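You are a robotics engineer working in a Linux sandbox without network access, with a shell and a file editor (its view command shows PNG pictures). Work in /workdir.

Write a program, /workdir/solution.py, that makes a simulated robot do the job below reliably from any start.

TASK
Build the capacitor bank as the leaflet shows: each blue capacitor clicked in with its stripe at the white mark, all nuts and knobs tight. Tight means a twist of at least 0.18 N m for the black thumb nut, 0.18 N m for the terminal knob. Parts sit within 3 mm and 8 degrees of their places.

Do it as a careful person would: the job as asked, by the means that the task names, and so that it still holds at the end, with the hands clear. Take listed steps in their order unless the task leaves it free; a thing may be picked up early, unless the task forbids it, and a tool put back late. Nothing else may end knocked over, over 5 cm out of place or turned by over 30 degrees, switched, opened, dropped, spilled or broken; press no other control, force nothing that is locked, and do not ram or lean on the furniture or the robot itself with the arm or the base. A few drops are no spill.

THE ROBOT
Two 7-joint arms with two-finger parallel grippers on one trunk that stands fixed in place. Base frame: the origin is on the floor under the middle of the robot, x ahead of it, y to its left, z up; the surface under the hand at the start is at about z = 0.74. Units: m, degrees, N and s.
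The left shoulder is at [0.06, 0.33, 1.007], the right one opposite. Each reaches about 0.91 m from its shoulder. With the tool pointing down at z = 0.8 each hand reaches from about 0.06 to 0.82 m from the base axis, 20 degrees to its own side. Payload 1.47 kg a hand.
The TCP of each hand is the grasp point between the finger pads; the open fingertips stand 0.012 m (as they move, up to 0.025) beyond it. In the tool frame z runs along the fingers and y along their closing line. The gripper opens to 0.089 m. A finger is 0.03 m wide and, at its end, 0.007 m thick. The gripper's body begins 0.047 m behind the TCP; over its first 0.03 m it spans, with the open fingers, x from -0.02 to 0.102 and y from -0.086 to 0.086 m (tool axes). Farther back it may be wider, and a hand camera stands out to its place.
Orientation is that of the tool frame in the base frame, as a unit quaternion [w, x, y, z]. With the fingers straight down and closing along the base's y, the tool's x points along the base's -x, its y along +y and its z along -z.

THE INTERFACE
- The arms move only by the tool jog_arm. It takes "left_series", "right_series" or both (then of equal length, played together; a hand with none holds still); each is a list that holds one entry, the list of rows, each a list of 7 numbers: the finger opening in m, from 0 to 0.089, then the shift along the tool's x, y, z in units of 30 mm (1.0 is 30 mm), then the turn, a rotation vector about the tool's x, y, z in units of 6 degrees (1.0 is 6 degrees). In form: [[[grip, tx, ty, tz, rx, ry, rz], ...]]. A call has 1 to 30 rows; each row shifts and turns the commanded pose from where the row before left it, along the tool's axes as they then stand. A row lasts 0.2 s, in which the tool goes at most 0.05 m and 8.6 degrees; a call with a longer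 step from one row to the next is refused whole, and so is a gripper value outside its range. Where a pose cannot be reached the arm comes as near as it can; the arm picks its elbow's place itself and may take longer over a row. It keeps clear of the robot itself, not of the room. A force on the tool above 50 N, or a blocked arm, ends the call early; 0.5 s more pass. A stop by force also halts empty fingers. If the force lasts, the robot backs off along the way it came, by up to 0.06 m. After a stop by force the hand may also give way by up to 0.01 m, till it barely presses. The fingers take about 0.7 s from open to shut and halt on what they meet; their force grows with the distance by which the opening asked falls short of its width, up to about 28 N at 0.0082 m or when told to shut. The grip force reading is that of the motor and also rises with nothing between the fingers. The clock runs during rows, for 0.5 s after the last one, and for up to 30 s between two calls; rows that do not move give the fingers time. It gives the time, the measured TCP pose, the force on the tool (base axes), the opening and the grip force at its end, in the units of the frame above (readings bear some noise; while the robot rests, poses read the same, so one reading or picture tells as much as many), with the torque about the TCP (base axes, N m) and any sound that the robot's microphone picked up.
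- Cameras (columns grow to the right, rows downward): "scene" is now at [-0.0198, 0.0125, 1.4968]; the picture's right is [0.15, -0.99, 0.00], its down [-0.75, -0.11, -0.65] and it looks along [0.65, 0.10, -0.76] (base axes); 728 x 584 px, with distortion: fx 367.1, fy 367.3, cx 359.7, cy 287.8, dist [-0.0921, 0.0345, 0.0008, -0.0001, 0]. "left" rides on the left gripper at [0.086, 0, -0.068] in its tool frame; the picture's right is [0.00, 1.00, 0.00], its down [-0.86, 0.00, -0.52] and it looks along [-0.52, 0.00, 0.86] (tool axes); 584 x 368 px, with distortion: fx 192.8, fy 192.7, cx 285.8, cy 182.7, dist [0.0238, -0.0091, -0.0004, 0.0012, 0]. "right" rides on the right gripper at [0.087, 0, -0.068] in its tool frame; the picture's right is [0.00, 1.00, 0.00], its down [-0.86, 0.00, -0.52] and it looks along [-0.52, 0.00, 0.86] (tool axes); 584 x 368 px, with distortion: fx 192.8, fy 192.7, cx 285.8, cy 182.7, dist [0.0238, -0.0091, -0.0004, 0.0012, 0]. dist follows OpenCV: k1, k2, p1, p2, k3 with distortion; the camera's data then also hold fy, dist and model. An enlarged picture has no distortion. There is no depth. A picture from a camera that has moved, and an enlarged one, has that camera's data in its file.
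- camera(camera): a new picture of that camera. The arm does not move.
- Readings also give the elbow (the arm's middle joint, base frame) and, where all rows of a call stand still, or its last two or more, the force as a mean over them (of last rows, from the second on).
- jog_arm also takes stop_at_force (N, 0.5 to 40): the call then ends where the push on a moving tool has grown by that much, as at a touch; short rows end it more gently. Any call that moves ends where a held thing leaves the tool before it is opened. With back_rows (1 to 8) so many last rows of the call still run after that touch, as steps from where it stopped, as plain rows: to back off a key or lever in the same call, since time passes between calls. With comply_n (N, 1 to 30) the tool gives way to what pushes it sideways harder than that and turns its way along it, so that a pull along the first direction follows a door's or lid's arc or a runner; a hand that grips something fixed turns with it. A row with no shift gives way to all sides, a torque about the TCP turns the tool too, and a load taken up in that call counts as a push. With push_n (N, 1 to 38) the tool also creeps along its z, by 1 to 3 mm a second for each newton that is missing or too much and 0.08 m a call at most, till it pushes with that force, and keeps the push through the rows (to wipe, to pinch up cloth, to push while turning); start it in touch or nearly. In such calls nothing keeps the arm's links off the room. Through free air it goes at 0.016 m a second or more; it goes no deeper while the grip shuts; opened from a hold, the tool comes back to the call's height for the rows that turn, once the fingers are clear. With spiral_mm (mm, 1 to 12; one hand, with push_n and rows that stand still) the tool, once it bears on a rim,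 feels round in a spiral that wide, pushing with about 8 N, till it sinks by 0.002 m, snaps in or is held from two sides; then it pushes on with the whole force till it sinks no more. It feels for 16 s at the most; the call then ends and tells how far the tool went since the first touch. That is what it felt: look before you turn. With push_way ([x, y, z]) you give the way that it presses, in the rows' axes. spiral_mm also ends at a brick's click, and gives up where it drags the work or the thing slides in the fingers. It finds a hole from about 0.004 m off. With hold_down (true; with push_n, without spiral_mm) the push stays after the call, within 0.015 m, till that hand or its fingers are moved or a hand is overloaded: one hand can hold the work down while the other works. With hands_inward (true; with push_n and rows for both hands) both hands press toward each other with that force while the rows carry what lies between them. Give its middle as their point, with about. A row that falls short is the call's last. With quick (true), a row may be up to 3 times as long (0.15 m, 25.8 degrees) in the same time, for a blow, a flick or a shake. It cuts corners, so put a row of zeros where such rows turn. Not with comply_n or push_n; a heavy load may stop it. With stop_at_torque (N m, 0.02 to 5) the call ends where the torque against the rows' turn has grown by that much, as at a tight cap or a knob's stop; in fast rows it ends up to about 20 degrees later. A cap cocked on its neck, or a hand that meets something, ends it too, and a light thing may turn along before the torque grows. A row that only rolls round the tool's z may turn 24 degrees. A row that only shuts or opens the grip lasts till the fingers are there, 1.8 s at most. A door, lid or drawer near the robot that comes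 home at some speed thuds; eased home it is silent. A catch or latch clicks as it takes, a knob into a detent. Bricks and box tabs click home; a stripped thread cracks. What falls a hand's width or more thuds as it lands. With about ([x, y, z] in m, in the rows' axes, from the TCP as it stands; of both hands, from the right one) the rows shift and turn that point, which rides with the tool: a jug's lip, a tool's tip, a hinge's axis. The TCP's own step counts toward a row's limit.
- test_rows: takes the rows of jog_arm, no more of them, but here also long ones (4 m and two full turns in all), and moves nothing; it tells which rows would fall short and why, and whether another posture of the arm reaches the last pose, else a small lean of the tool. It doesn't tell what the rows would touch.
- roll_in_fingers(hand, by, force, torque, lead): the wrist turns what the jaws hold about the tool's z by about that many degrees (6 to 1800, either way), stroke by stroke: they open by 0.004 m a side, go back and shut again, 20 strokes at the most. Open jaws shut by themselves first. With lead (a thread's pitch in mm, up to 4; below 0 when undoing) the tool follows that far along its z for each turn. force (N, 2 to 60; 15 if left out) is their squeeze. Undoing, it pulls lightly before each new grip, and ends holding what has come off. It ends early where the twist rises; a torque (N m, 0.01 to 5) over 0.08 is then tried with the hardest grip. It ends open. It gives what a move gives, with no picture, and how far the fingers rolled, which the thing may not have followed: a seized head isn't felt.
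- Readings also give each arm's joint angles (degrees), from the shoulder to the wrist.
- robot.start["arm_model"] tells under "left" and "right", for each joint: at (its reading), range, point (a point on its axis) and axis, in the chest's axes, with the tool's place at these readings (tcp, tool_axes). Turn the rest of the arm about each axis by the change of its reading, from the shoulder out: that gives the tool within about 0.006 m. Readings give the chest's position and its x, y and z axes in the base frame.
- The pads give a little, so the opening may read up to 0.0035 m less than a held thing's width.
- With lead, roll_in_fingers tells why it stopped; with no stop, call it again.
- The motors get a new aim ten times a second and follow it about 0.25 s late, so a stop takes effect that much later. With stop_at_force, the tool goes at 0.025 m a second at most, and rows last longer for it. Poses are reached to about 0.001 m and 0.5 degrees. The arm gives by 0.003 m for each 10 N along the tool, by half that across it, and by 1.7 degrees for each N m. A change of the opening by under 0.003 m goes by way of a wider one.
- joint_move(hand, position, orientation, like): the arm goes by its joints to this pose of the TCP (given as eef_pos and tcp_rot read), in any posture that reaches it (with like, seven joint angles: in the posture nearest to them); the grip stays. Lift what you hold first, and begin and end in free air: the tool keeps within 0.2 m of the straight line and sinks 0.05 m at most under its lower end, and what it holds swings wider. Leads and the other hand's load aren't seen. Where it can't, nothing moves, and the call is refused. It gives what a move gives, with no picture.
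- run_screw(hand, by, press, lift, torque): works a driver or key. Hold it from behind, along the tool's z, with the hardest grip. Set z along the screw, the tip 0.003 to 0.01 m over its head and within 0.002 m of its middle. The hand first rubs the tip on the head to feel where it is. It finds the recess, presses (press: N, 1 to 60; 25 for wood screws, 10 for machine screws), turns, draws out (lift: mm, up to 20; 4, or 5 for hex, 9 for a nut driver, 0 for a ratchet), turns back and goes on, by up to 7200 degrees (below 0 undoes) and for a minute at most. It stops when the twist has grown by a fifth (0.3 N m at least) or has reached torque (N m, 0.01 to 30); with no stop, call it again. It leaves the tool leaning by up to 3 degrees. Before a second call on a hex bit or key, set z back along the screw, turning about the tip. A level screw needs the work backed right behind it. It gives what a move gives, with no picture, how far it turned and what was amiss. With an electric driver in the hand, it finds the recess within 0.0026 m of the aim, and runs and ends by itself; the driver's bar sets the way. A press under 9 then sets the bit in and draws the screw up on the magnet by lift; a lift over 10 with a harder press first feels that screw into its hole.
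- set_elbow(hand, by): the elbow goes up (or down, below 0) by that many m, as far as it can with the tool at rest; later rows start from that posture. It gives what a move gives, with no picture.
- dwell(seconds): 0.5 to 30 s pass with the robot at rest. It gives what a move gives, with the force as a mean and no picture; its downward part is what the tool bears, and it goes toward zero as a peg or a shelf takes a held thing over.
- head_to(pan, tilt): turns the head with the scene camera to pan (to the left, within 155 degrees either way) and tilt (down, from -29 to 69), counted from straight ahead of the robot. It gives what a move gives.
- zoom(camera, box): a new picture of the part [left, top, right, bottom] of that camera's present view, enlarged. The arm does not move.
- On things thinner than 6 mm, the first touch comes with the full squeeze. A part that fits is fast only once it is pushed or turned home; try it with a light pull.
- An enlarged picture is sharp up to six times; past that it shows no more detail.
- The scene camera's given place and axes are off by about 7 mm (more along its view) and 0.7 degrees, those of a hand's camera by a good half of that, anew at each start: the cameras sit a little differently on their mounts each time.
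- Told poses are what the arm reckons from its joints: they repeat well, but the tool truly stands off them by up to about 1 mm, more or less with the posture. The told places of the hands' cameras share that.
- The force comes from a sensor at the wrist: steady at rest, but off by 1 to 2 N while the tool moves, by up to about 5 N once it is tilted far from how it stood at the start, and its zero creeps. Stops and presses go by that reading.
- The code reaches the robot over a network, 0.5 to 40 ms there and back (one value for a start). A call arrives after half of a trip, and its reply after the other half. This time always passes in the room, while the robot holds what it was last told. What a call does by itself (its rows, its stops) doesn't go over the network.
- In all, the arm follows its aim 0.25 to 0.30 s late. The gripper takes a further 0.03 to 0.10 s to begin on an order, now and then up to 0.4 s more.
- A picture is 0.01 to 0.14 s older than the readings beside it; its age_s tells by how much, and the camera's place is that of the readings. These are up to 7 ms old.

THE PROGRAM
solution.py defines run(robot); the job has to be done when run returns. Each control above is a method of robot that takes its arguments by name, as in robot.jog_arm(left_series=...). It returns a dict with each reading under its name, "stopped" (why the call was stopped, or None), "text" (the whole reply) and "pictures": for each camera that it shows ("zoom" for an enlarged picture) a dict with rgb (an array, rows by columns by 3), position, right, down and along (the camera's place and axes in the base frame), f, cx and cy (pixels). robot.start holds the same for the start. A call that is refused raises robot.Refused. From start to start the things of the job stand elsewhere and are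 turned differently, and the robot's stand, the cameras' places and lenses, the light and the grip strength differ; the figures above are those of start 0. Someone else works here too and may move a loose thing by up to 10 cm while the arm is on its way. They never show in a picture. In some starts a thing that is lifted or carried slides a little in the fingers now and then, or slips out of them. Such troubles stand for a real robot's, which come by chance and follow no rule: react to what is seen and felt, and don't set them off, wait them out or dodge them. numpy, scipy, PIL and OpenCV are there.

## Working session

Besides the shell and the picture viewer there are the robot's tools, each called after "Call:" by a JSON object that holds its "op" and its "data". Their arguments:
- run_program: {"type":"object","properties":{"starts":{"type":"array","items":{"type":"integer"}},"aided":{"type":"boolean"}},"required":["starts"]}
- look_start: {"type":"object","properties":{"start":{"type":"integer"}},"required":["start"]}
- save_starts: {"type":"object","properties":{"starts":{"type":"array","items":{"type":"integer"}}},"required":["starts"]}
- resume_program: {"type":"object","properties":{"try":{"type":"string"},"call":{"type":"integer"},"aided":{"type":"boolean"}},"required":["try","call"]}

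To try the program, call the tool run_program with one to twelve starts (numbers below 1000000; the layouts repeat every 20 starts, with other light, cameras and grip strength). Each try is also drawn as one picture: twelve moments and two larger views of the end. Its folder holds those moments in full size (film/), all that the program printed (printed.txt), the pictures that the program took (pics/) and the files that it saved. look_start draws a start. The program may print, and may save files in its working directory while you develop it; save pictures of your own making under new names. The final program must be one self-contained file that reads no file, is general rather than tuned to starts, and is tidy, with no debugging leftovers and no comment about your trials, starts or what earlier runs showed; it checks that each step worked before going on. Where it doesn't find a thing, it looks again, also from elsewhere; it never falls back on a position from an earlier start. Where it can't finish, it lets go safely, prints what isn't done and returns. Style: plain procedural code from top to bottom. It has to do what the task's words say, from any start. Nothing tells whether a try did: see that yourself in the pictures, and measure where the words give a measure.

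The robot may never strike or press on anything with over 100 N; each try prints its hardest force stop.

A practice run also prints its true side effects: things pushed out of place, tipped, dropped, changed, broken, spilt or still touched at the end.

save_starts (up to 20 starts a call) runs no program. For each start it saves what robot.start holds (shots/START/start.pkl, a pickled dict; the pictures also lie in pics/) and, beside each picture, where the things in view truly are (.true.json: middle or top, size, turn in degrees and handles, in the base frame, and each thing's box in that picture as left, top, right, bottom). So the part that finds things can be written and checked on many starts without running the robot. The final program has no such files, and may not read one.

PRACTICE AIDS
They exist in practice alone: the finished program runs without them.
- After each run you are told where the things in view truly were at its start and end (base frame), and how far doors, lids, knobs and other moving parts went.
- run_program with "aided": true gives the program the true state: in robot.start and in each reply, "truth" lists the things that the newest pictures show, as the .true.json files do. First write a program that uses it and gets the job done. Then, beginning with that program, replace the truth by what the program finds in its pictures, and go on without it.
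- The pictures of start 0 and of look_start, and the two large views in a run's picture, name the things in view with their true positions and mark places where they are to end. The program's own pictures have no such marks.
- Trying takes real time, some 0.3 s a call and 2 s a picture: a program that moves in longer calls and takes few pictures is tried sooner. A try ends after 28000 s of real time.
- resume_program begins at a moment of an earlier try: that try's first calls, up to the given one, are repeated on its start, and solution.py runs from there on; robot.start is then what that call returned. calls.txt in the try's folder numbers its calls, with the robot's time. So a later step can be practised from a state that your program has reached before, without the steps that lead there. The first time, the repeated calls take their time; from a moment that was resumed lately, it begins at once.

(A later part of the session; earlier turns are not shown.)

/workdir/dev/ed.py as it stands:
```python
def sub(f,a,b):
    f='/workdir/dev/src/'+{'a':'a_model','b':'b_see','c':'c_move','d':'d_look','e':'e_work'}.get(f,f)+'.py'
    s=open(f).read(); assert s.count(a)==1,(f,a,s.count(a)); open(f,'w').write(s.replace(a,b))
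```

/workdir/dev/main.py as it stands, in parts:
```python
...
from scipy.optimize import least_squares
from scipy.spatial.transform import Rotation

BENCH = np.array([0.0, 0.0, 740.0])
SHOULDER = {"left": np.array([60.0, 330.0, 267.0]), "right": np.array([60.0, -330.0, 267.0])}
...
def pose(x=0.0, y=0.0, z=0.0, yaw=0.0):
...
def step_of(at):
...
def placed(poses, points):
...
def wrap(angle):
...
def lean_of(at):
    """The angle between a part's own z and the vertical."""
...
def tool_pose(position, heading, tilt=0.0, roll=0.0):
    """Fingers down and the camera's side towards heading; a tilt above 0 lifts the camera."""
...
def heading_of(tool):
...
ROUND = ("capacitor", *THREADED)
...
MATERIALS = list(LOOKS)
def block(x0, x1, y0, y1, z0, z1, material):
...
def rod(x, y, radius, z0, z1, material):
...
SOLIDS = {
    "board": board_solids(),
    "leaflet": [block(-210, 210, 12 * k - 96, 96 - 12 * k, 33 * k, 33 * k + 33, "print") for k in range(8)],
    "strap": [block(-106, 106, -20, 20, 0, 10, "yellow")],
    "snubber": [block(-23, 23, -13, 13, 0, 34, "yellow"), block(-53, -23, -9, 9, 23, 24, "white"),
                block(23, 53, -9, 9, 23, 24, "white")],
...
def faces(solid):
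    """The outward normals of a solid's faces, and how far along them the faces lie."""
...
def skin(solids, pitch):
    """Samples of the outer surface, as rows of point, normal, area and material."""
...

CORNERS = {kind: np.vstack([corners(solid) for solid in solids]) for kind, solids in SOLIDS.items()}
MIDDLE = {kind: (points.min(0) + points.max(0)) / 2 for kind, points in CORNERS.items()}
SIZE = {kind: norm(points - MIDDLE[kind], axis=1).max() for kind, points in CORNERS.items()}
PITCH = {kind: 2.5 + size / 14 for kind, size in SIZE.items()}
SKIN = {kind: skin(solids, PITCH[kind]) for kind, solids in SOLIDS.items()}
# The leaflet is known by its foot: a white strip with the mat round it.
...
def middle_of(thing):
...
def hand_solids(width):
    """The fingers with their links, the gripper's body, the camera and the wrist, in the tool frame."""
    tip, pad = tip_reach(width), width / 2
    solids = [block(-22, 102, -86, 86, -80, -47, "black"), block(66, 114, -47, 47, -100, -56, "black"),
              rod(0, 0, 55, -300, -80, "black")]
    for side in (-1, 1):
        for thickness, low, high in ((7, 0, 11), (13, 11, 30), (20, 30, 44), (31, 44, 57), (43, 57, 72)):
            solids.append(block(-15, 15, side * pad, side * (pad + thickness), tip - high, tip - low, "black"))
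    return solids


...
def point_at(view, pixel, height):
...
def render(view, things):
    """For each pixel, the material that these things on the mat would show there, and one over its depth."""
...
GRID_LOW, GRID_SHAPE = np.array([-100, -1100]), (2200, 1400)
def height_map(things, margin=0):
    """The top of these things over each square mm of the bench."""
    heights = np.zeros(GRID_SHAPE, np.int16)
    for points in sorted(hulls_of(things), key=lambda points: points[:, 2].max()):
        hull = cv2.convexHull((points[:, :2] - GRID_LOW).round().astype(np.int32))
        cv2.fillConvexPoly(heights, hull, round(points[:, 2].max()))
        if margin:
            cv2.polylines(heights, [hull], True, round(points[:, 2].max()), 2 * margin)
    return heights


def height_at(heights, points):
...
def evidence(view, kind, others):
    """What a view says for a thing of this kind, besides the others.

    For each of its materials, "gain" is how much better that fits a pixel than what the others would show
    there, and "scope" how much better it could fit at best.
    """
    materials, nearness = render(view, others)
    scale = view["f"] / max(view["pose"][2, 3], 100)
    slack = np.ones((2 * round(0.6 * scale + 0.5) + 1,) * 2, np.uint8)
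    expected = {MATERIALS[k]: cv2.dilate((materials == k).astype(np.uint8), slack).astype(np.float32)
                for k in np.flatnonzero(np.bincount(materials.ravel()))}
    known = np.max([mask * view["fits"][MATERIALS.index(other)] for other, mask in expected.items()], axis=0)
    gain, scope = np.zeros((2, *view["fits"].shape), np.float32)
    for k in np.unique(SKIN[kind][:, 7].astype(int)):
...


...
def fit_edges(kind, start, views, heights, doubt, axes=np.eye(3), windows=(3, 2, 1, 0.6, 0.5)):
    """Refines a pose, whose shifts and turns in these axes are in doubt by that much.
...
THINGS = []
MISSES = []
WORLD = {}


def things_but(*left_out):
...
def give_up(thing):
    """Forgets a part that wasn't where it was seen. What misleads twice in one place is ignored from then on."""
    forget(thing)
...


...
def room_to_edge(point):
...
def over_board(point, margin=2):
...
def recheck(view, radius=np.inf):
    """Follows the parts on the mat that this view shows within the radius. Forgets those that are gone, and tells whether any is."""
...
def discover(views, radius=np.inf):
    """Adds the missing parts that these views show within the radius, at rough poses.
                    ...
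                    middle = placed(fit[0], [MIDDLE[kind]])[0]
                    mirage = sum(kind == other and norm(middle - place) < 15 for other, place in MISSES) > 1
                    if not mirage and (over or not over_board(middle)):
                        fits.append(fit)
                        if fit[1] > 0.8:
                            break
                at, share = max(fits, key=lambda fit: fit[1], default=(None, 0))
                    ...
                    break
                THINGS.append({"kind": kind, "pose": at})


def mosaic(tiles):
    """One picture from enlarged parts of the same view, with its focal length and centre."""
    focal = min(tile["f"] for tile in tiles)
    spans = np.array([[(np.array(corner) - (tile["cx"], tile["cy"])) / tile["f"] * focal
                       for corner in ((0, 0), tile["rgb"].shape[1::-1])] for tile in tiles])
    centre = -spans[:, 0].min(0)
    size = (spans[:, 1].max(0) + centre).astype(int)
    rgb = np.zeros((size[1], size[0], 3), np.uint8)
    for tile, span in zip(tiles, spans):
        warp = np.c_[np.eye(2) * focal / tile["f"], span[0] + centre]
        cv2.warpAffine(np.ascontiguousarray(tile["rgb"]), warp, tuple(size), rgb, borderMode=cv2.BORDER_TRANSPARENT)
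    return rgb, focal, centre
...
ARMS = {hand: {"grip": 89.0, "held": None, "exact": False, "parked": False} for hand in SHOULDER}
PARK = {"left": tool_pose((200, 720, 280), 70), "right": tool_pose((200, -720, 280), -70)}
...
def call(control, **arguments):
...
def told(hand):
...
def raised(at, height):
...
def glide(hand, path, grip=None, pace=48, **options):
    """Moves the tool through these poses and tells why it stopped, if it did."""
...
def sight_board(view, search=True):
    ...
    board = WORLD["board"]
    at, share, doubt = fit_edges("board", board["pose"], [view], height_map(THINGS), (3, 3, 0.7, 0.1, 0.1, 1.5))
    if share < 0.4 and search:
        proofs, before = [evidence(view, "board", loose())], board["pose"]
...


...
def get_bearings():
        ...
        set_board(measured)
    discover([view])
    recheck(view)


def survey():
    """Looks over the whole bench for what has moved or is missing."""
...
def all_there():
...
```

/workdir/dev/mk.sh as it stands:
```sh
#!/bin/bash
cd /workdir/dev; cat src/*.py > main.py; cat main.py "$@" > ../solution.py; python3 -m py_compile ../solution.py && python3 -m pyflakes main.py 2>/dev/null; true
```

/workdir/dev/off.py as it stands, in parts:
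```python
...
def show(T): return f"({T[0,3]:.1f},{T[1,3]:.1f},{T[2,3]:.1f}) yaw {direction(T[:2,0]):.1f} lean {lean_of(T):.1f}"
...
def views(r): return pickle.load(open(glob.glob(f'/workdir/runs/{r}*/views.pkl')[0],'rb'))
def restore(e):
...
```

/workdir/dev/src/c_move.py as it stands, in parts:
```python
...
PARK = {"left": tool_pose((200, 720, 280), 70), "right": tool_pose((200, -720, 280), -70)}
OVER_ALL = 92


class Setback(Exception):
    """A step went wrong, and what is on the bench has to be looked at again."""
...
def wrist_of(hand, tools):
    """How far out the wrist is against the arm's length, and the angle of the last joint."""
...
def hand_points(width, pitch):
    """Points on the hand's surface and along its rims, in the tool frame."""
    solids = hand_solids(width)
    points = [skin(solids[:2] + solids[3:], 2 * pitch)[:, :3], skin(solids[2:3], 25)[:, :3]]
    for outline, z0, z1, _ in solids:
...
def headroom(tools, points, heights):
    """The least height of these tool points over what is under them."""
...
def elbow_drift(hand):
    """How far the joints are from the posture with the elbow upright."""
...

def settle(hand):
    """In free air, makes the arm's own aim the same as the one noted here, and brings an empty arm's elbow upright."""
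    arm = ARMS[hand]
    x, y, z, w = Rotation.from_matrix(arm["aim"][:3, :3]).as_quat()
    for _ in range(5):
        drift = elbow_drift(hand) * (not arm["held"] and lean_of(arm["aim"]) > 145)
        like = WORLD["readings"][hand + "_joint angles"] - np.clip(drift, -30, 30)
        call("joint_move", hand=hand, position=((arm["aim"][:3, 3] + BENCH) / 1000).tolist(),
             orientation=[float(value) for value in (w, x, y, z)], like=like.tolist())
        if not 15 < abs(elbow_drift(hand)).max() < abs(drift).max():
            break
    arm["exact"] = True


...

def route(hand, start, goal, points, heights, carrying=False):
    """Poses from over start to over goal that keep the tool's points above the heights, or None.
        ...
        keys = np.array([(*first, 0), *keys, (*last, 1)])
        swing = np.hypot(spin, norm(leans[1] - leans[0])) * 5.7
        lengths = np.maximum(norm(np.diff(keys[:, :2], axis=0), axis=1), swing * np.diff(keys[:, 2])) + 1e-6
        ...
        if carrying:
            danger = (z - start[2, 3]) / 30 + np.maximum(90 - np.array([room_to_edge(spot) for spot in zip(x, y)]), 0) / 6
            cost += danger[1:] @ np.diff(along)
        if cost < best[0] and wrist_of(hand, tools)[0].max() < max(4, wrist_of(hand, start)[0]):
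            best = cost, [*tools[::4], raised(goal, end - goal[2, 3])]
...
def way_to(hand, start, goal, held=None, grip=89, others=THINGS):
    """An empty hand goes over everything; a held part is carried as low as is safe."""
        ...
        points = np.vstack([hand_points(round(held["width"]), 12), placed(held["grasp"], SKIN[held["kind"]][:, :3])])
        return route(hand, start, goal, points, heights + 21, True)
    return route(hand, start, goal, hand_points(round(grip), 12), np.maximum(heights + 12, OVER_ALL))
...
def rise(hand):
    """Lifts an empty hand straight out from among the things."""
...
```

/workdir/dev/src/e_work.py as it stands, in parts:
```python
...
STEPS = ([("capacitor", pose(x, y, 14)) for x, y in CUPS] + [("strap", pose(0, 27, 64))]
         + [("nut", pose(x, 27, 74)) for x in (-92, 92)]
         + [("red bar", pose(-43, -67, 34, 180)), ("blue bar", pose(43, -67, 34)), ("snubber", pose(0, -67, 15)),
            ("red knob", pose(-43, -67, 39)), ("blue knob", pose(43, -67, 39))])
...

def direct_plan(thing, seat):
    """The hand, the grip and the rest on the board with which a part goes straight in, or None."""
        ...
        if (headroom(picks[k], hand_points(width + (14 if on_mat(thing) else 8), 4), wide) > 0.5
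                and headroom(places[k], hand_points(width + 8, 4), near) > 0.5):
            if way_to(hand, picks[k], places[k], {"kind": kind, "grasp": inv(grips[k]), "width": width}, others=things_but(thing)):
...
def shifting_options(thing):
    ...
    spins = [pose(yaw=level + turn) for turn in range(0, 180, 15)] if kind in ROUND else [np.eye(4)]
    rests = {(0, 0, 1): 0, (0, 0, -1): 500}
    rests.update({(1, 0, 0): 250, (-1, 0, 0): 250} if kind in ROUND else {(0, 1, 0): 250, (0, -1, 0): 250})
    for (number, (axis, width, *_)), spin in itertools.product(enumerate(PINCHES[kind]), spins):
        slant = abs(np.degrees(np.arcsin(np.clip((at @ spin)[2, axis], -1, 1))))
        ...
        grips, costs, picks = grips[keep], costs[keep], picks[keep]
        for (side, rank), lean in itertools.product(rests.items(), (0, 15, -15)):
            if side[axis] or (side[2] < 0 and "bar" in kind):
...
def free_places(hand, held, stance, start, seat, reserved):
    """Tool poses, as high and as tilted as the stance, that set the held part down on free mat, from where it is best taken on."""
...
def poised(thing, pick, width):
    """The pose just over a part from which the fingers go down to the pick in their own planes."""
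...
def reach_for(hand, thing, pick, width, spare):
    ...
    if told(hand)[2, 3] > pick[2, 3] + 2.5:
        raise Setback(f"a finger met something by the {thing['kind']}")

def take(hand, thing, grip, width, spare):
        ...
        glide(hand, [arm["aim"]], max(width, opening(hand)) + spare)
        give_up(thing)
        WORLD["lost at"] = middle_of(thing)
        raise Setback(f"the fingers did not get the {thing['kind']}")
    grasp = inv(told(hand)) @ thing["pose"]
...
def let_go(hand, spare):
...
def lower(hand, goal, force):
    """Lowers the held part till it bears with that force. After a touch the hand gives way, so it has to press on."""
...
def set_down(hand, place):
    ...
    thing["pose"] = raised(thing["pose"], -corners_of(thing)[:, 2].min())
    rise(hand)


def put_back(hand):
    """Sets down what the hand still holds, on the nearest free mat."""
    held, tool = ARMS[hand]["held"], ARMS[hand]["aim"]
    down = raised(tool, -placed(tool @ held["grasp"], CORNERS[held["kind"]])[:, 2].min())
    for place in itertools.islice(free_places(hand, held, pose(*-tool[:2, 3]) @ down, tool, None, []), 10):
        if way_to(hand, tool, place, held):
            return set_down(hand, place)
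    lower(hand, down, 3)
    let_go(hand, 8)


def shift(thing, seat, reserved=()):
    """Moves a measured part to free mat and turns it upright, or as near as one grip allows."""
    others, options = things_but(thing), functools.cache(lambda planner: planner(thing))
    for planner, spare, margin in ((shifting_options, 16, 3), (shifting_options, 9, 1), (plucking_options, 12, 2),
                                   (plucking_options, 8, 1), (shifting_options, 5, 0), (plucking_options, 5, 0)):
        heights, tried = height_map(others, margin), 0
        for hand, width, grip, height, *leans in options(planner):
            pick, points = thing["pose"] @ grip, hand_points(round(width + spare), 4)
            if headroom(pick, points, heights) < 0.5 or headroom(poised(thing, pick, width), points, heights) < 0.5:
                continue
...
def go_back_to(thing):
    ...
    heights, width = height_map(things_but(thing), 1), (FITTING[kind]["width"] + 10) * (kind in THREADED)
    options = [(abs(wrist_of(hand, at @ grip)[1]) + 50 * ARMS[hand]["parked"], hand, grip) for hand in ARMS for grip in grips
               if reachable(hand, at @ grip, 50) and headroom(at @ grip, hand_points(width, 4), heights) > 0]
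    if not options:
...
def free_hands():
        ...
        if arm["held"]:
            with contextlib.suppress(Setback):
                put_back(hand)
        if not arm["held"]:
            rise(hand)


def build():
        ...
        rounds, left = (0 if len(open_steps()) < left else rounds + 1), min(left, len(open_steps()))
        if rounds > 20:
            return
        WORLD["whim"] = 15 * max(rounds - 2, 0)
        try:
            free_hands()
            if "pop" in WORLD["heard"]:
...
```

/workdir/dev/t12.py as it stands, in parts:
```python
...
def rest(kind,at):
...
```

```bash
cd /workdir/dev; awk '$2>=318 && $2<=333' ../runs/029_start3/calls.txt | tr '\n' ';'; echo; awk '$1+0>=300 && $1+0<=331' ../runs/029_start3/log.txt | grep -v "sight_board\|home_in" | cut -c1-210 | tail -14; cat > exp.py <<'EOF'

def run(robot):
    WORLD.update(robot=robot, readings=dict(robot.start), heard=[], searched=False, slipped=False)
    for hand, arm in ARMS.items():
        arm["aim"] = told(hand); print(hand, told(hand)[:3,3].round(), round(heading_of(told(hand))), round(lean_of(told(hand))), WORLD["readings"][hand+"_joint angles"])
    hand = min(ARMS, key=lambda h: WORLD["readings"][h+"_joint angles"][5]); s=np.sign(SHOULDER[hand][1])
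    print(robot.start.get("arm_model",{}).get(hand))
    print(glide(hand,[raised(told(hand),220-told(hand)[2,3])]), told(hand)[:3,3].round())
    def jm(goal, like):
        x, y, z, w = Rotation.from_matrix(goal[:3, :3]).as_quat(); t=WORLD["readings"]["time_s"]
        try: r=call("joint_move", hand=hand, position=((goal[:3, 3] + BENCH) / 1000).tolist(), orientation=[float(v) for v in (w, x, y, z)], like=[float(v) for v in like]); print('ok',r["time_s"]-t,r["stopped"],r[hand+"_joint angles"], r["text"][:200]); return True
        except robot.Refused as e: print('refused',e)
    jm(PARK[hand], [-70*s,0,0,110,0,70,0])
EOF
./mk.sh exp.py; tail -1 ../runs/029_start6/calls.txt
```

```text
191 319.7 s jog_arm;192 321.9 s jog_arm;193 324.1 s jog_arm;194 325.0 s jog_arm;195 326.0 s jog_arm;196 327.1 s joint_move;197 328.2 s joint_move;198 329.2 s joint_move;199 330.0 s joint_move;200 331.7 s jog_arm;201 332.8 s joint_move;
  310.4 # 42    joint_move left drift 51 -> 48 [12.0, 59.2, 48.4, 101.2, 57.4, -76.1, -50.4]
  313.6 # 42    jog_arm {'stop_at_force': 5} at (615.6,40.9,49.0|7.0,118.6) F=[0.2, -0.7, 0.1] w=50.8  {}
  314.8 # 42 take left capacitor(649.0,45.5,37.2|-89.8,81.4) (-4.6,5.4,34.6|130.3,160.0) 35 16 -> None w=34.9 [0.0]
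  314.8 # 42 > set_down left (600.0,200.0,34.6|80.0,160.0)
  321.9 # 42    jog_arm {'stop_at_force': 3} at (600.3,199.6,36.7|80.1,160.1) F=[-0.3, -0.4, 2.3] w=34.9  {}
  324.1 # 42    jog_arm {'push_n': 3} at (600.3,199.6,36.7|80.1,160.1) F=[-0.3, -0.5, 2.5] w=34.9  {}
  327.1 # 42    joint_move left drift 79 -> 65 [-13.4, 71.3, 64.8, 45.7, 140.2, -80.8, -75.0]
  328.2 # 42    joint_move left drift 65 -> 52 [-10.7, 67.6, 51.6, 44.8, 153.0, -78.3, -80.2]
  329.2 # 42    joint_move left drift 52 -> 39 [-7.4, 65.0, 38.7, 43.9, 165.1, -77.0, -85.4]
  330.0 # 42    joint_move left drift 39 -> 39 [-7.5, 65.0, 38.8, 44.0, 165.1, -77.0, -85.4]
  330.0 # 42 set_down  -> None  [0.2]
  330.0 # 42 shift  -> None  [1.8]
  330.0 # 42 work_on  -> None  [2.4]
  330.0 # 42 > work_on capacitor (0.0,-4.0,14.0|0.0,0.0)
640 1260.4 s jog_arm
```

Call:
{"op": "resume_program", "data": {"try": "029_start3", "call": 199}}

```text
start 3: the program ran to its end; ended at 336 s after 2 calls; force stops 0; side effects: none; picture: runs/030_start3/film.png
truly, at the start (base frame, m): link board middle [0.661, -0.002, 0.781], turned -88.0 degrees; hold-down strap middle [0.521, 0.017, 0.745], turned -88.0 degrees; sleeved bus bar middle [0.453, -0.032, 0.757], turned -80.0 degrees; sleeved bus bar middle [0.504, -0.225, 0.757], turned 146.0 degrees; snubber capacitor middle [0.698, -0.258, 0.757], turned 25.0 degrees; link capacitor middle [0.675, 0.181, 0.765], turned 171.0 degrees; link capacitor middle [0.751, 0.299, 0.765], turned -88.0 degrees; link capacitor middle [0.791, 0.389, 0.765], turned -88.0 degrees; link capacitor middle [0.535, 0.165, 0.765], turned 168.0 degrees; link capacitor middle [0.661, 0.312, 0.765], turned -172.0 degrees; link capacitor middle [0.688, 0.478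, 0.765], turned -87.0 degrees; black thumb nut middle [0.624, -0.193, 0.748], turned -87.0 degrees; terminal knob middle [0.7, -0.387, 0.751], turned 77.0 degrees; black thumb nut middle [0.708, -0.168, 0.748], turned 32.0 degrees; terminal knob middle [0.69, -0.455, 0.751], turned -40.0 degrees
truly, at the end (base frame, m): link board middle [0.62, 0.017, 0.781], turned -88.0 degrees; hold-down strap middle [0.55, 0.3, 0.745], turned -20.0 degrees; sleeved bus bar middle [0.453, -0.032, 0.757], turned -80.0 degrees; sleeved bus bar middle [0.504, -0.225, 0.757], turned 146.0 degrees; snubber capacitor middle [0.698, -0.258, 0.757], turned 25.0 degrees; link capacitor middle [0.679, -0.034, 0.779], turned -88.0 degrees; link capacitor middle [0.751, 0.299, 0.765], turned -88.0 degrees; link capacitor middle [0.791, 0.389, 0.765], turned -88.0 degrees; link capacitor middle [0.617, -0.036, 0.779], turned -88.0 degrees; link capacitor middle [0.599, 0.192, 0.765], turned -26.0 degrees; link capacitor middle [0.688, 0.478, 0.765], turned -87.0 degrees; black thumb nut middle [0.624, -0.193, 0.748], turned -87.0 degrees; terminal knob middle [0.7, -0.387, 0.751], turned 77.0 degrees; black thumb nut middle [0.708, -0.168, 0.748], turned 32.0 degrees; terminal knob middle [0.69, -0.455, 0.751], turned -40.0 degrees
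left [600. 200. 118.] 80 160 [-7.5, 65.0, 38.8, 44.0, 165.1, -77.0, -85.4]
right [ 200. -720.  280.] -70 180 [-62.8, -12.5, -6.8, 121.4, -1.5, 70.8, 0.9]
{'at': [37.81, -21.02, -15.31, 121.39, -5.62, 78.93, -155.49], 'range': [[-175.0, 175.0], [-116.0, 118.0], [-175.0, 175.0], [-3.0, 181.0], [-175.0, 175.0], [-95.0, 178.0], [-175.0, 175.0]], 'point': [[0.06, 0.33, 0.0], [0.06, 0.33, 0.0], [-0.023, 0.3944, 0.2735], [0.0228, 0.3764, 0.2917], [0.3452, 0.2375, 0.302], [0.3452, 0.2375, 0.302], [0.4144, 0.206, 0.2051]], 'axis': [[0.0, 0.0, -1.0], [0.613, 0.7901, 0.0], [0.2834, -0.2199, -0.9335], [0.3966, 0.9131, -0.0947], [-0.893, 0.4076, 0.1909], [0.4155, 0.9096, 0.0015], [-0.0017, -0.0008, 1.0]], 'slides': [False, False, False, False, False, False, False], 'tcp': [0.4147, 0.2061, 0.0553], 'tool_axes': [[-1.0, 0.0007, -0.0017], [0.0007, 1.0, 0.0008], [0.0017, 0.0008, -1.0]]}
None [598. 200. 197.]
ok 4.800000000000011 None [-67.2, -12.3, -2.8, 121.2, -0.5, 71.0, 0.2] time_s: 336.2
left_eef_pos: [0.2, 0.7202, 1.0198]
left_tcp_rot: [0.001, 0.819, 0.574, 0.001]
left_force: [0.4, -0.3, -0.1]
left_torque: [0.07, 0.07, 0.01]
left_gripper_width: 0.0883
left_gripper_force
```

```bash
cd /workdir/dev; cat > e_.py <<'EOF'
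from ed import sub
# studs and wrist
sub('b', '''        cv2.fillConvexPoly(heights, hull, round(points[:, 2].max()))
        if margin:
            cv2.polylines(heights, [hull], True, round(points[:, 2].max()), 2 * margin)
''', '''        cv2.fillConvexPoly(heights, hull, round(points[:, 2].max()))
        grown = max(margin, 3 * (np.ptp(hull, axis=0).max() < 8))
        if grown:
            cv2.polylines(heights, [hull], True, round(points[:, 2].max()), 2 * grown)
''')
sub('b', '''"""The top of these things over each square mm of the bench."""''', '''"""The top of these things, grown by the margin, over each square mm of the bench. The thin studs are always grown."""''')
sub('c', 'points = [skin(solids[:2] + solids[3:], 2 * pitch)[:, :3], skin(solids[2:3], 25)[:, :3]]', 'points = [skin(solids, 2 * pitch)[:, :3]]')
sub('a', 'rod(0, 0, 55, -300, -80, "black")', 'rod(0, 0, 55, -280, -80, "black")')
# board fit
sub('d', '''    at, share, doubt = fit_edges("board", board["pose"], [view], height_map(THINGS), (3, 3, 0.7, 0.1, 0.1, 1.5))
''', '''    at, share, doubt = max((fit_edges("board", board["pose"], [view], height_map(THINGS), (4, 4, 0.7, 0.1, 0.1, 1.5), windows=windows)
                            for windows in ((2, 1, 0.6, 0.5), (5, 4, 3, 2, 1.4, 1, 0.6, 0.5))), key=lambda fit: fit[1])
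''')
# route
sub('a', 'from scipy.spatial', 'from scipy.sparse import coo_matrix\nfrom scipy.sparse.csgraph import dijkstra\nfrom scipy.spatial')
s=open('src/c_move.py').read()
a=s.index('def route('); b=s.index('        swing = np.hypot')
s=s[:a]+'''def danger(height, room):
    """What each mm of carrying costs, this much higher than need be and this near the bench's edge."""
    return height / 12 + np.maximum(90 - room, 0) / 6


def low_track(hand, ends, heights, radius):
    """The corners of the least dangerous way for a carried part of this radius."""
    disc = cv2.getStructuringElement(cv2.MORPH_ELLIPSE, (2 * int(radius / 5) + 1,) * 2)
    tops = cv2.dilate(heights[::5, ::5], disc)[::3, ::3]
    spots = GRID_LOW + 15 * np.stack(np.indices(tops.shape)[::-1], -1).reshape(-1, 2)
    bench = cv2.fillConvexPoly(np.zeros(tops.shape, np.uint8), ((WORLD["outline"] - GRID_LOW) / 15).round().astype(np.int32), 1)
    costs = 1 + danger(tops, 15 * cv2.distanceTransform(bench, cv2.DIST_L2, 3)).ravel()
    costs += 50 * (abs(norm(spots - SHOULDER[hand][:2], axis=1) - 465) > 225)
    cells = np.arange(tops.size).reshape(tops.shape)
    here = np.tile(cells[:-1, 1:-1].ravel(), 4)
    there = here + np.repeat([1, tops.shape[1] - 1, tops.shape[1], tops.shape[1] + 1], len(here) // 4)
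    links = coo_matrix(((costs[here] + costs[there]) * norm(spots[here] - spots[there], axis=1), (here, there)), (tops.size,) * 2)
    first, last = (norm(spots - end, axis=1).argmin() for end in ends)
    onward, track = dijkstra(links, False, last, True)[1], [first]
    while onward[track[-1]] >= 0:
        track.append(onward[track[-1]])
    return cv2.approxPolyDP(spots[track].astype(np.float32), 12, False)[1:-1, 0]


def route(hand, start, goal, points, heights, detour=None):
    """Poses from over start to over goal that keep the tool's points above the heights, or None.

    With a detour, a part is being carried: that goes round things rather than over them.
    """
    leans = [step_of(inv(tool_pose((0, 0, 0), heading_of(end))) @ end)[3:] for end in (start, goal)]
    turn, (first, last) = wrap(heading_of(goal) - heading_of(start)), (start[:2, 3], goal[:2, 3])
    joint, carrying = WORLD["readings"][hand + "_joint angles"][6] * np.sign(SHOULDER[hand][1]), detour is not None
    tracks = [[(1 - pull) * (first + last) / 2 + pull * SHOULDER[hand][:2]] for pull in (0, 0.2, 0.4)]
    best = np.inf, None
    for vias, spin, timing in itertools.product([detour] * carrying + tracks, (turn, turn - np.copysign(360, turn)), range(4)):
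        track = np.array([first, *vias, last])
        covered = np.r_[0, norm(np.diff(track, axis=0), axis=1).cumsum()]
        keys = np.c_[track, covered / (covered[-1] + 1e-6)]
        if timing:
            pivot = (0, len(track) // 2, len(track) - 1)[timing - 1]
            keys = np.c_[np.insert(track, pivot, track[pivot], 0), np.arange(len(track) + 1) > pivot]
        keys[-1, 2] = 1
'''+s[b:]
open('src/c_move.py','w').write(s)
sub('c', '''            danger = (z - start[2, 3]) / 30 + np.maximum(90 - np.array([room_to_edge(spot) for spot in zip(x, y)]), 0) / 6
            cost += danger[1:] @ np.diff(along)
''', '''            cost += danger(z - z.min(), np.array([room_to_edge(spot) for spot in zip(x, y)]))[1:] @ np.diff(along)
''')
sub('c', '''        return route(hand, start, goal, points, heights + 21, True)''', '''        detour = low_track(hand, (start[:2, 3], goal[:2, 3]), heights, min(SIZE[held["kind"]] + 12, 60))
        return route(hand, start, goal, points, heights + 21, detour)''')
sub('c', 'danger(z - z.min(), ', 'danger(np.maximum(z - start[2, 3] - 21, 0), ')
# posture
sub('c', '''def settle(hand):
    """In free air, makes the arm's own aim the same as the one noted here, and brings an empty arm's elbow upright."""
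    arm = ARMS[hand]
    x, y, z, w = Rotation.from_matrix(arm["aim"][:3, :3]).as_quat()
''', '''def move_joints(hand, goal, like):
    x, y, z, w = Rotation.from_matrix(goal[:3, :3]).as_quat()
    call("joint_move", hand=hand, position=((goal[:3, 3] + BENCH) / 1000).tolist(),
         orientation=[float(value) for value in (w, x, y, z)], like=[float(angle) for angle in like])
    ARMS[hand].update(aim=goal, exact=True)


def settle(hand):
    """In free air, makes the arm's own aim the same as the one noted here, and brings an empty arm's elbow upright."""
    arm = ARMS[hand]
''')
sub('c', '''        like = WORLD["readings"][hand + "_joint angles"] - np.clip(drift, -30, 30)
        call("joint_move", hand=hand, position=((arm["aim"][:3, 3] + BENCH) / 1000).tolist(),
             orientation=[float(value) for value in (w, x, y, z)], like=like.tolist())
        if not 15 < abs(elbow_drift(hand)).max() < abs(drift).max():
            break
    arm["exact"] = True
''', '''        move_joints(hand, arm["aim"], WORLD["readings"][hand + "_joint angles"] - np.clip(drift, -30, 30))
        if not 15 < abs(elbow_drift(hand)).max() < abs(drift).max():
            break


def untwist(hand):
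    """If the empty arm's wrist has flipped over, takes it back to its plain posture at its parking place."""
    arm, joints = ARMS[hand], WORLD["readings"][hand + "_joint angles"]
    if joints[5] < 5 or abs(joints[4]) > 110:
        glide(hand, [raised(arm["aim"], max(230 - arm["aim"][2, 3], 1))])
        arm["aim"], arm["exact"] = told(hand), False
        with contextlib.suppress(WORLD["robot"].Refused):
            move_joints(hand, PARK[hand], PARK_JOINTS)
''')
sub('c', 'OVER_ALL = 92\n', 'PARK_JOINTS = (-65, -12, 0, 121, 0, 71, 0)\nOVER_ALL = 92\n')
sub('c', '''        rise(hand)
    path = way_to''', '''        rise(hand)
        untwist(hand)
    path = way_to''')
# put_back
s=open('src/e_work.py').read()
a=s.index('def put_back('); b=s.index('def shift(')
s=s[:a]+'''def put_back(hand):
    """Sets down what the hand still holds, on the nearest free mat, or else where it is."""
    arm, held = ARMS[hand], ARMS[hand]["held"]
    for skipped in (0, 5, 25, None):
        tool = arm["aim"]
        down = raised(tool, -placed(tool @ held["grasp"], CORNERS[held["kind"]])[:, 2].min())
        with contextlib.suppress(Setback):
            if skipped is None:
                lower(hand, down, 3)
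                let_go(hand, 8)
            else:
                for place in itertools.islice(free_places(hand, held, pose(*-tool[:2, 3]) @ down, tool, None, []), skipped, skipped + 10):
                    if way_to(hand, tool, place, held):
                        return set_down(hand, place)
        if not arm["held"]:
            return


'''+s[b:]
open('src/e_work.py','w').write(s)
sub('e', '''            with contextlib.suppress(Setback):
                put_back(hand)
        if not arm["held"]:
            rise(hand)
''', '''            put_back(hand)
        rise(hand)
''')
# failed picks
sub('b', 'MISSES = []\n', 'MISSES = []\nFAILED_PICKS = []\n')
sub('e', '''def direct_plan(''', '''def untried(pick):
    """Whether no pick like this one has failed."""
    return not any(norm(step[:3]) < 12 and norm(step[3:]) < 18 for step in (step_of(inv(other) @ pick) for other in FAILED_PICKS))


def direct_plan(''')
sub('e', 'and headroom(places[k], hand_points(width + 8, 4), near) > 0.5):', 'and headroom(places[k], hand_points(width + 8, 4), near) > 0.5 and untried(picks[k])):')
sub('e', '''            if headroom(pick, points, heights) < 0.5 or headroom(poised(thing, pick, width), points, heights) < 0.5:''',
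'''            if headroom(pick, points, heights) < 0.5 or headroom(poised(thing, pick, width), points, heights) < 0.5 or not untried(pick):''')
sub('e', '''        raise Setback(f"a finger met''', '''        FAILED_PICKS.append(pick)
        raise Setback(f"a finger met''')
sub('e', '''        give_up(thing)
        WORLD["lost at"]''', '''        give_up(thing)
        FAILED_PICKS.append(arm["aim"])
        WORLD["lost at"]''')
sub('e', 'options = [(abs(wrist_of(hand, at @ grip)[1]) + 50 * ARMS[hand]["parked"], hand, grip) for hand in ARMS for grip in grips\n               if',
 'options = [(abs(wrist_of(hand, at @ grip)[1]) + 50 * ARMS[hand]["parked"] + 200 * (not untried(at @ grip)), hand, grip)\n               for hand in ARMS for grip in grips if')
sub('e', '''        if rounds > 20:
            return
''', '''        if rounds > 20:
            return
        if rounds % 10 == 0:
            FAILED_PICKS.clear()
''')
sub('e', '''    rests = {(0, 0, 1): 0, (0, 0, -1): 500}
    rests.update({(1, 0, 0): 250, (-1, 0, 0): 250} if kind in ROUND else {(0, 1, 0): 250, (0, -1, 0): 250})
''', '''    flank, another_go = (1, 0, 0) if kind in ROUND else (0, 1, 0), 20 if over_board(middle_of(thing), 30) else 250
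    rests = [((0, 0, 1), 0), (flank, another_go), (np.negative(flank), another_go), ((0, 0, -1), 2 * another_go)]
''')
sub('e', 'itertools.product(rests.items(), ', 'itertools.product(rests, ')
# mirages
sub('b', '''    """Forgets a part that wasn't where it was seen. What misleads twice in one place is ignored from then on."""''',
 '''    """Forgets a part that wasn't where it was seen. What shows near there counts for less from then on."""''')
sub('b', '''                    mirage = sum(kind == other and norm(middle - place) < 15 for other, place in MISSES) > 1
                    if not mirage and (over or not over_board(middle)):
                        fits.append(fit)
                        if fit[1] > 0.8:
''', '''                    misses = sum(kind == other and norm(middle - place) < 40 for other, place in MISSES)
                    if over or not over_board(middle):
                        fits.append((fit[0], fit[1] - 0.12 * misses))
                        if fits[-1][1] > 0.8:
''')
sub('b', 'THINGS.append({"kind": kind, "pose": at})\n\n\ndef mosaic', '''THINGS.append({"kind": kind, "pose": at})


def note_stickers(view):
    """With every part found, notes what else is yellow on the mat, so that it isn't taken for a lost part later."""
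    yellow = evidence(view, "strap", THINGS)["gain"][MATERIALS.index("yellow")] > 0.35
    for contour in cv2.findContours(yellow.astype(np.uint8), cv2.RETR_EXTERNAL, cv2.CHAIN_APPROX_SIMPLE)[0]:
        (x, y), (length, width), yaw = cv2.minAreaRect(np.array([point_at(view, pixel, 0)[:2] for pixel in contour[:, 0]], np.float32))
        if min(length, width) > 15 and room_to_edge((x, y)) > 0 and not height_at(height_map(THINGS, 25), np.array([x, y])):
            outline = cv2.boxPoints(((x, y), (length + 8, width + 8), yaw)).astype(float)
            SOLIDS["stickers"].append((outline, 0, 0.2, "yellow"))


def mosaic''')
sub('a', '''    "strap": [block(-106''', '''    "stickers": [],
    "strap": [block(-106''')
sub('a', 'for kind, solids in SOLIDS.items()}\nMIDDLE', 'for kind, solids in SOLIDS.items() if solids}\nMIDDLE')
sub('a', 'SKIN = {kind: skin(solids, PITCH[kind]) for kind, solids in SOLIDS.items()}', 'SKIN = {kind: skin(SOLIDS[kind], pitch) for kind, pitch in PITCH.items()}')
sub('b', 'materials, nearness = render(view, others)', 'materials, nearness = render(view, [{"kind": "stickers", "pose": np.eye(4)}, *others])')
sub('d', '''    discover([view])
    recheck(view)
''', '''    discover([view])
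    recheck(view)
    if all_there():
        note_stickers(view)
''')
EOF
PYTHONPATH=. python3 e_.py; cat > t_.py <<'EOF'
from off import *
V=views('029_start6'); v=restore(V[9]); restore(V[10]); note_stickers(v); print([(s[0].round().tolist(), (faces(s)[0][:4]@s[0].mean(0).tolist().__add__([0.1]) < faces(s)[1][:4]).all()) for s in SOLIDS['stickers']])
v=restore(V[125]); WORLD['slipped']=True; n=len(THINGS); discover([v]); print([(t['kind'],show(t['pose'])) for t in THINGS[n:]])
restore(V[117-1]); k=[t for t in THINGS if t['kind']=='red knob'][0]; k['pose']=pose(730,-300,0,130)
t0=time.time(); p=direct_plan(k,STEPS[-2][1]); print(time.time()-t0); hand,g,rest=p
t0=time.time(); path=way_to(hand,k['pose']@g,WORLD['board']['pose']@rest@g,{'kind':'red knob','grasp':inv(g),'width':26},others=things_but(k)); print(time.time()-t0,hand,show(WORLD['board']['pose']))
print(' '.join(f"({a[0,3]:.0f},{a[1,3]:.0f},{a[2,3]:.0f}|{heading_of(a):.0f})" for a in path)); print(len(hand_points(40,4)),len(hand_points(40,12)))
EOF
python3 t_.py
```

```text
[([[391.0, -469.0], [392.0, -568.0], [430.0, -568.0], [429.0, -469.0]], np.True_)]
[]
0.11079525947570801
0.048139333724975586 right (568.3,1.3,0.0) yaw -172.8 lean 0.0
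(730,-300,53|10) (702,-275,53|12) (675,-250,53|15) (648,-225,53|17) (620,-200,53|20) (618,-161,71|22) (615,-122,110|25) (613,-83,127|27) (610,-44,127|30) (608,-5,127|32) (605,34,127|35) (603,73,110|37) (603,73,101|37)
3884 731
```

```bash
cd /workdir/dev; ls; wc -l src/*.py; cat mk.sh; cat harness.py; cat inject.py; cat l.sh; cat k.sh
```

```text
ba0.py
ba1.py
bak
cams.pkl
camsR.pkl
e1.py
e10.py
e11.py
e2.py
e3.py
e4.py
e5.py
e6.py
e7.py
e8.py
e9.py
e_.py
ed.py
exp.py
harness.py
inject.py
k.sh
l.sh
m_board.py
m_parts.py
m_parts2.py
main.py
meas.py
mk.sh
mont.py
off.py
show.py
src
sv.py
t1.py
t10.py
t11.py
t12.py
t2.py
t3.py
t4.py
t5.py
t6.py
t7.py
t8.py
t9.py
t_.py
tri.py
v.py
x1.py
xlib.py
ylib.py
  298 src/a_model.py
  437 src/b_see.py
  285 src/c_move.py
  286 src/d_look.py
  628 src/e_work.py
 1934 total
#!/bin/bash
cd /workdir/dev; cat src/*.py > main.py; cat main.py "$@" > ../solution.py; python3 -m py_compile ../solution.py && python3 -m pyflakes main.py 2>/dev/null; true


# ================= development harness =================
import pickle, sys, traceback, copy, time as _time
_PICS=[]; _F=None; _G=globals(); _STAT={'drops':0}
def _t(): return WORLD['readings'].get('time_s')
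def _p(T): return f"({T[0,3]:.1f},{T[1,3]:.1f},{T[2,3]:.1f}|{direction(T[:2,0]):.1f},{lean_of(T):.1f})"
def _log(s):
    _F.write(f"{_t():7.1f} #{len(_PICS):3d} {s}\n"); _F.flush()
def _fmt(a):
    if isinstance(a,np.ndarray): return _p(a) if a.shape==(4,4) else str(np.round(a,2).tolist()) if a.size<8 else '..'
    if isinstance(a,dict): return a['kind']+_p(a['pose']) if 'kind' in a and 'pose' in a else 'view' if 'rgb' in a else '{}'
    if isinstance(a,(tuple,list)): return '['+','.join(map(_fmt,a[:5]))+']'
    if isinstance(a,float): return f"{a:.2f}"
    return str(a)
_NAME={'board':'link board','strap':'hold-down strap','red bar':'sleeved bus bar','blue bar':'sleeved bus bar','snubber':'snubber capacitor','capacitor':'link capacitor','nut':'black thumb nut','red knob':'terminal knob','blue knob':'terminal knob'}
def _truth(kind,at):
    m=placed(at,[MIDDLE[kind]])[0]; c=[t for t in WORLD['readings'].get('truth',[]) if t['name']==_NAME[kind]]
    if not c: return ''
    t=min(c,key=lambda t:norm(np.array(t['centre'])*1e3-BENCH-m)); d=m-(np.array(t['centre'])*1e3-BENCH)
    return f" TRUTH d={np.round(d,1).tolist()} dyaw={wrap(direction(at[:2,0])-t['yaw']):.1f} tilt={t['tilt']}"
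def _trace(name,after=None,before=False):
    f=_G[name]
    def g(*a,**k):
        if before: _log(f"> {name} {' '.join(map(_fmt,a))}")
        c=_time.process_time(); r=f(*a,**k)
        _log(f"{name} {'' if before else ' '.join(map(_fmt,a))} -> {_fmt(r)} {after(r,*a) if after else ''} [{_time.process_time()-c:.1f}]")
        return r
    _G[name]=g
_new_view=new_view
def new_view(rgb,camera,focal,centre,cover=()):
    _PICS.append(dict(jpg=cv2.imencode('.jpg',np.ascontiguousarray(rgb),[1,96,cv2.IMWRITE_JPEG_SAMPLING_FACTOR,cv2.IMWRITE_JPEG_SAMPLING_FACTOR_444])[1],args=(camera,focal,centre,cover),things=copy.deepcopy(THINGS),arms=copy.deepcopy(ARMS),told={h:told(h) for h in ARMS},outline=WORLD.get('outline'),lens=copy.deepcopy(LENS),tag=sys._getframe(2).f_code.co_name,t=_t(),truth=WORLD['readings'].get('truth')))
    return _new_view(rgb,camera,focal,centre,cover)
_call=call
def call(control,**a):
    _DRIFT=abs(elbow_drift(a['hand'])).max() if 'hand' in a else 0
    try: r=_call(control,**a)
    except WORLD['robot'].Refused as e:
        _log(f"   REFUSED {control} {str(e)[:200]}"); raise
    h=a.get('hand') or ('left' if 'left_series' in a else 'right')
    heard=[l for l in r['text'].splitlines() if l.startswith('heard')]
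    opt={k:v for k,v in a.items() if k in('stop_at_force','push_n','spiral_mm','by')}
    if control in('jog_arm','roll_in_fingers') and (opt or r['stopped'] or heard):
        ex={k:v for k,v in r.items() if not k.startswith(('left','right','chest','head','time','text','pict','truth','stopped'))}
        _log(f"   {control} {opt} at {_p(told(h))} F={r[h+'_force']} w={opening(h):.1f} {(r['stopped'] or '').replace('the force on the tool changed by as much as was asked','touch')[:90].split('; the comm')[0]} {ex}")
    elif control=='joint_move' and _DRIFT>15: _log(f"   joint_move {h} drift {_DRIFT:.0f} -> {abs(elbow_drift(h)).max():.0f} {r[h+'_joint angles']}")
    elif heard: _log(f"   {control} {heard}")
    for l in r['text'].splitlines():
        if 'out of reach' in l: _log('   '+l[:200]+str(r[h+'_joint angles']))
    if control=='test_rows' and any('fall short' in k for k in r): _log('   test_rows '+r['text'][:300].replace('\n',' '))
    return r
_fit=fit_edges
def fit_edges(kind,*a,**k):
    r=_fit(kind,*a,**k); _STAT['fit']=f"share {r[1]:.2f} doubt {np.round(r[2],2).tolist()}"
    _STAT['best']=max(_STAT.get('best',0),r[1]); return r
def _best(): return f"best {_STAT.pop('best',0):.2f}"
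_sp=search_pose
def search_pose(*a,**k):
    r=_sp(*a,**k); _STAT['share']=f"colour {r[1]:.2f}"; return r
_setback=Setback.__init__
def _sb(self,m):
    Exception.__init__(self,m); _log('SETBACK '+m)
    k=len(open_steps()); _STAT['sb',k]=_STAT.get(('sb',k),0)+1
    if _STAT['sb',k]>_LIMIT: raise KeyboardInterrupt
_LIMIT=9
Setback.__init__=_sb
_trace('calibrate',lambda r:str({h:np.round(step_of(LENS[h]['fix']),2).tolist() for h in ARMS})+_p(WORLD['board']['pose'])+_truth('board',WORLD['board']['pose']))
_trace('get_bearings',lambda r:str(np.round(step_of(LENS['scene']['fix']),2).tolist())+''.join('\n      '+_fmt(t)+(_truth(t['kind'],t['pose']) if t['kind']!='leaflet' else '') for t in THINGS))
_trace('sight_board',lambda r,*a:_p(WORLD['board']['pose'])+_STAT['fit']+_best()[:0])
_trace('inspect',lambda r,h,t,*a:_truth(t['kind'],t['pose'])+' '+_STAT['fit']+_best()[:0])
_trace('measure_anyhow',lambda r,h,t,*a:_STAT.get('share','')); _trace('go_back_to',before=True)
_trace('measure_held',lambda r,h,*a:str(np.round(step_of(inv(ARMS[h]['held']['grasp'])@np.diag([1,-1,-1,1.])),1).tolist())+_best()+_truth(ARMS[h]['held']['kind'],told(h)@ARMS[h]['held']['grasp']))
_trace('measure_seated',lambda r,*a:_best())
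_trace('board_goal'); _trace('slide_board',before=True); _trace('survey',lambda r:str({k:missing(k) for k in STOCK if missing(k)}))
_trace('search_bench',lambda r,*a:str({k:missing(k) for k in STOCK if missing(k)}),True)
_trace('take',lambda r,h,*a:f"w={opening(h):.1f}"); _trace('set_down',before=True); _trace('shift',before=True); _trace('put_in',lambda r,h,*a:f"under {underside(h):.1f}"); _trace('work_on',before=True); _trace('arm_agrees')
_home=home_in
def home_in(h,g):
    r=_home(h,g); _log(f"   home_in off {np.round(r[:2,3],2).tolist()} miss {np.round((g-told(h))[:3,3],2).tolist()}"); return r
_disc=discover
def discover(*a):
    n=len(THINGS); c=_time.process_time(); _disc(*a); _log(f'discover {len(a[0])} '+' '.join(_fmt(t)+_truth(t['kind'],t['pose']) for t in THINGS[n:n+3])+f" [{_time.process_time()-c:.1f}]")
_rech=recheck
def recheck(*a):
    b=list(THINGS); r=_rech(*a)
    if r: _log('recheck lost '+' '.join(_fmt(t) for t in b if not any(t is o for o in THINGS)))
    return r
_work=work_on
def work_on(*a):
    k=len(open_steps()); _STAT['w',k]=_STAT.get(('w',k),0)+1
    if _STAT['w',k]>_LIMIT+3: raise KeyboardInterrupt
    return _work(*a)
_run=run
def run(robot):
    global _F
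    _F=open('log.txt','w'); WORLD['readings']=dict(robot.start)
    try: _run(robot)
    except KeyboardInterrupt: print('given up')
    except BaseException: traceback.print_exc(file=sys.stdout)
    finally:
        _log('END'); print('sim',_t(),'pics',len(_PICS)); pickle.dump(_PICS,open('views.pkl','wb'))


# ================= drop injection =================
_RNG=None; _IN={}
_P={'capacitor':0.25,'strap':0.5,'nut':0.55,'red bar':0.5,'blue bar':0.5,'snubber':0.5,'red knob':0.55,'blue knob':0.55}
_take0=take
def take(hand,thing,*a):
    global _RNG
    if _RNG is None: _RNG=np.random.default_rng(int(abs(WORLD['robot'].start['left_eef_pos'][0])*1e4)+_SEED)
    _take0(hand,thing,*a); _IN.clear(); k=('drops',len(open_steps()))
    if _RNG.random()<_P[thing['kind']]*(0.4 if _STAT.get(k) else 1): _IN[hand]=int(_RNG.integers(2,22))
_call1=call
def call(control,**a):
    h='left' if 'left_series' in a else 'right'
    if control!='jog_arm' or h not in _IN or not ARMS[h]['held']: return _call1(control,**a)
    rows=a[h+'_series'][0]; k=_IN[h]
    if k>=len(rows) or len(a)>1:
        _IN[h]=max(0,k-len(rows)); return _call1(control,**a)
    del _IN[h]; w=min(0.089,(ARMS[h]['held']['width']+8)/1000); s=('drops',len(open_steps())); _STAT[s]=1
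    rows=rows[:k]+[[w,*r[1:]] for r in rows[k:k+2]]
    _call1(control,**{h+'_series':[rows]}); ARMS[h]['grip']=w*1000
    _log(f"INJECTED DROP {ARMS[h]['held']['kind']} at {_p(told(h))} over board {over_board(told(h)[:3,3])}")
    return dict(WORLD['readings'],stopped='the held thing left the tool')
_SEED=0
#!/bin/bash
# l.sh run [from-time]
f=$(ls /workdir/runs/$1*/log.txt); awk -v t=${2:-0} -v u=${3:-99999} '$1+0>=t && $1+0<=u' $f | grep -v "^      [a-z]" | grep -v "work_on  ->\|set_down  ->" | sed 's/ doubt \[[^]]*\]//; s/ \[0\.[0-9]\]$//; s/stopped in row [0-9]* ([a-z]* hand): //; s/ {}$//; s/jog_arm {.stop_at_force.: \([0-9.]*\)}/jog F\1/; s/\.0\([,|)]\)/\1/g' | cut -c1-200
#!/bin/bash
# k.sh run [from] [to]: key lines only
./l.sh "$@" | grep -v "home_in\|joint_move\|sight_board\|measure_held\|jog F5 .* w=[0-9.]* $\|search_bench  ->\|shift  ->\|go_back_to  ->\|> search_bench\|roll_in_fingers.*{'fing\|arm_agrees.*True\|discover [0-9] $" | cut -c1-175
```

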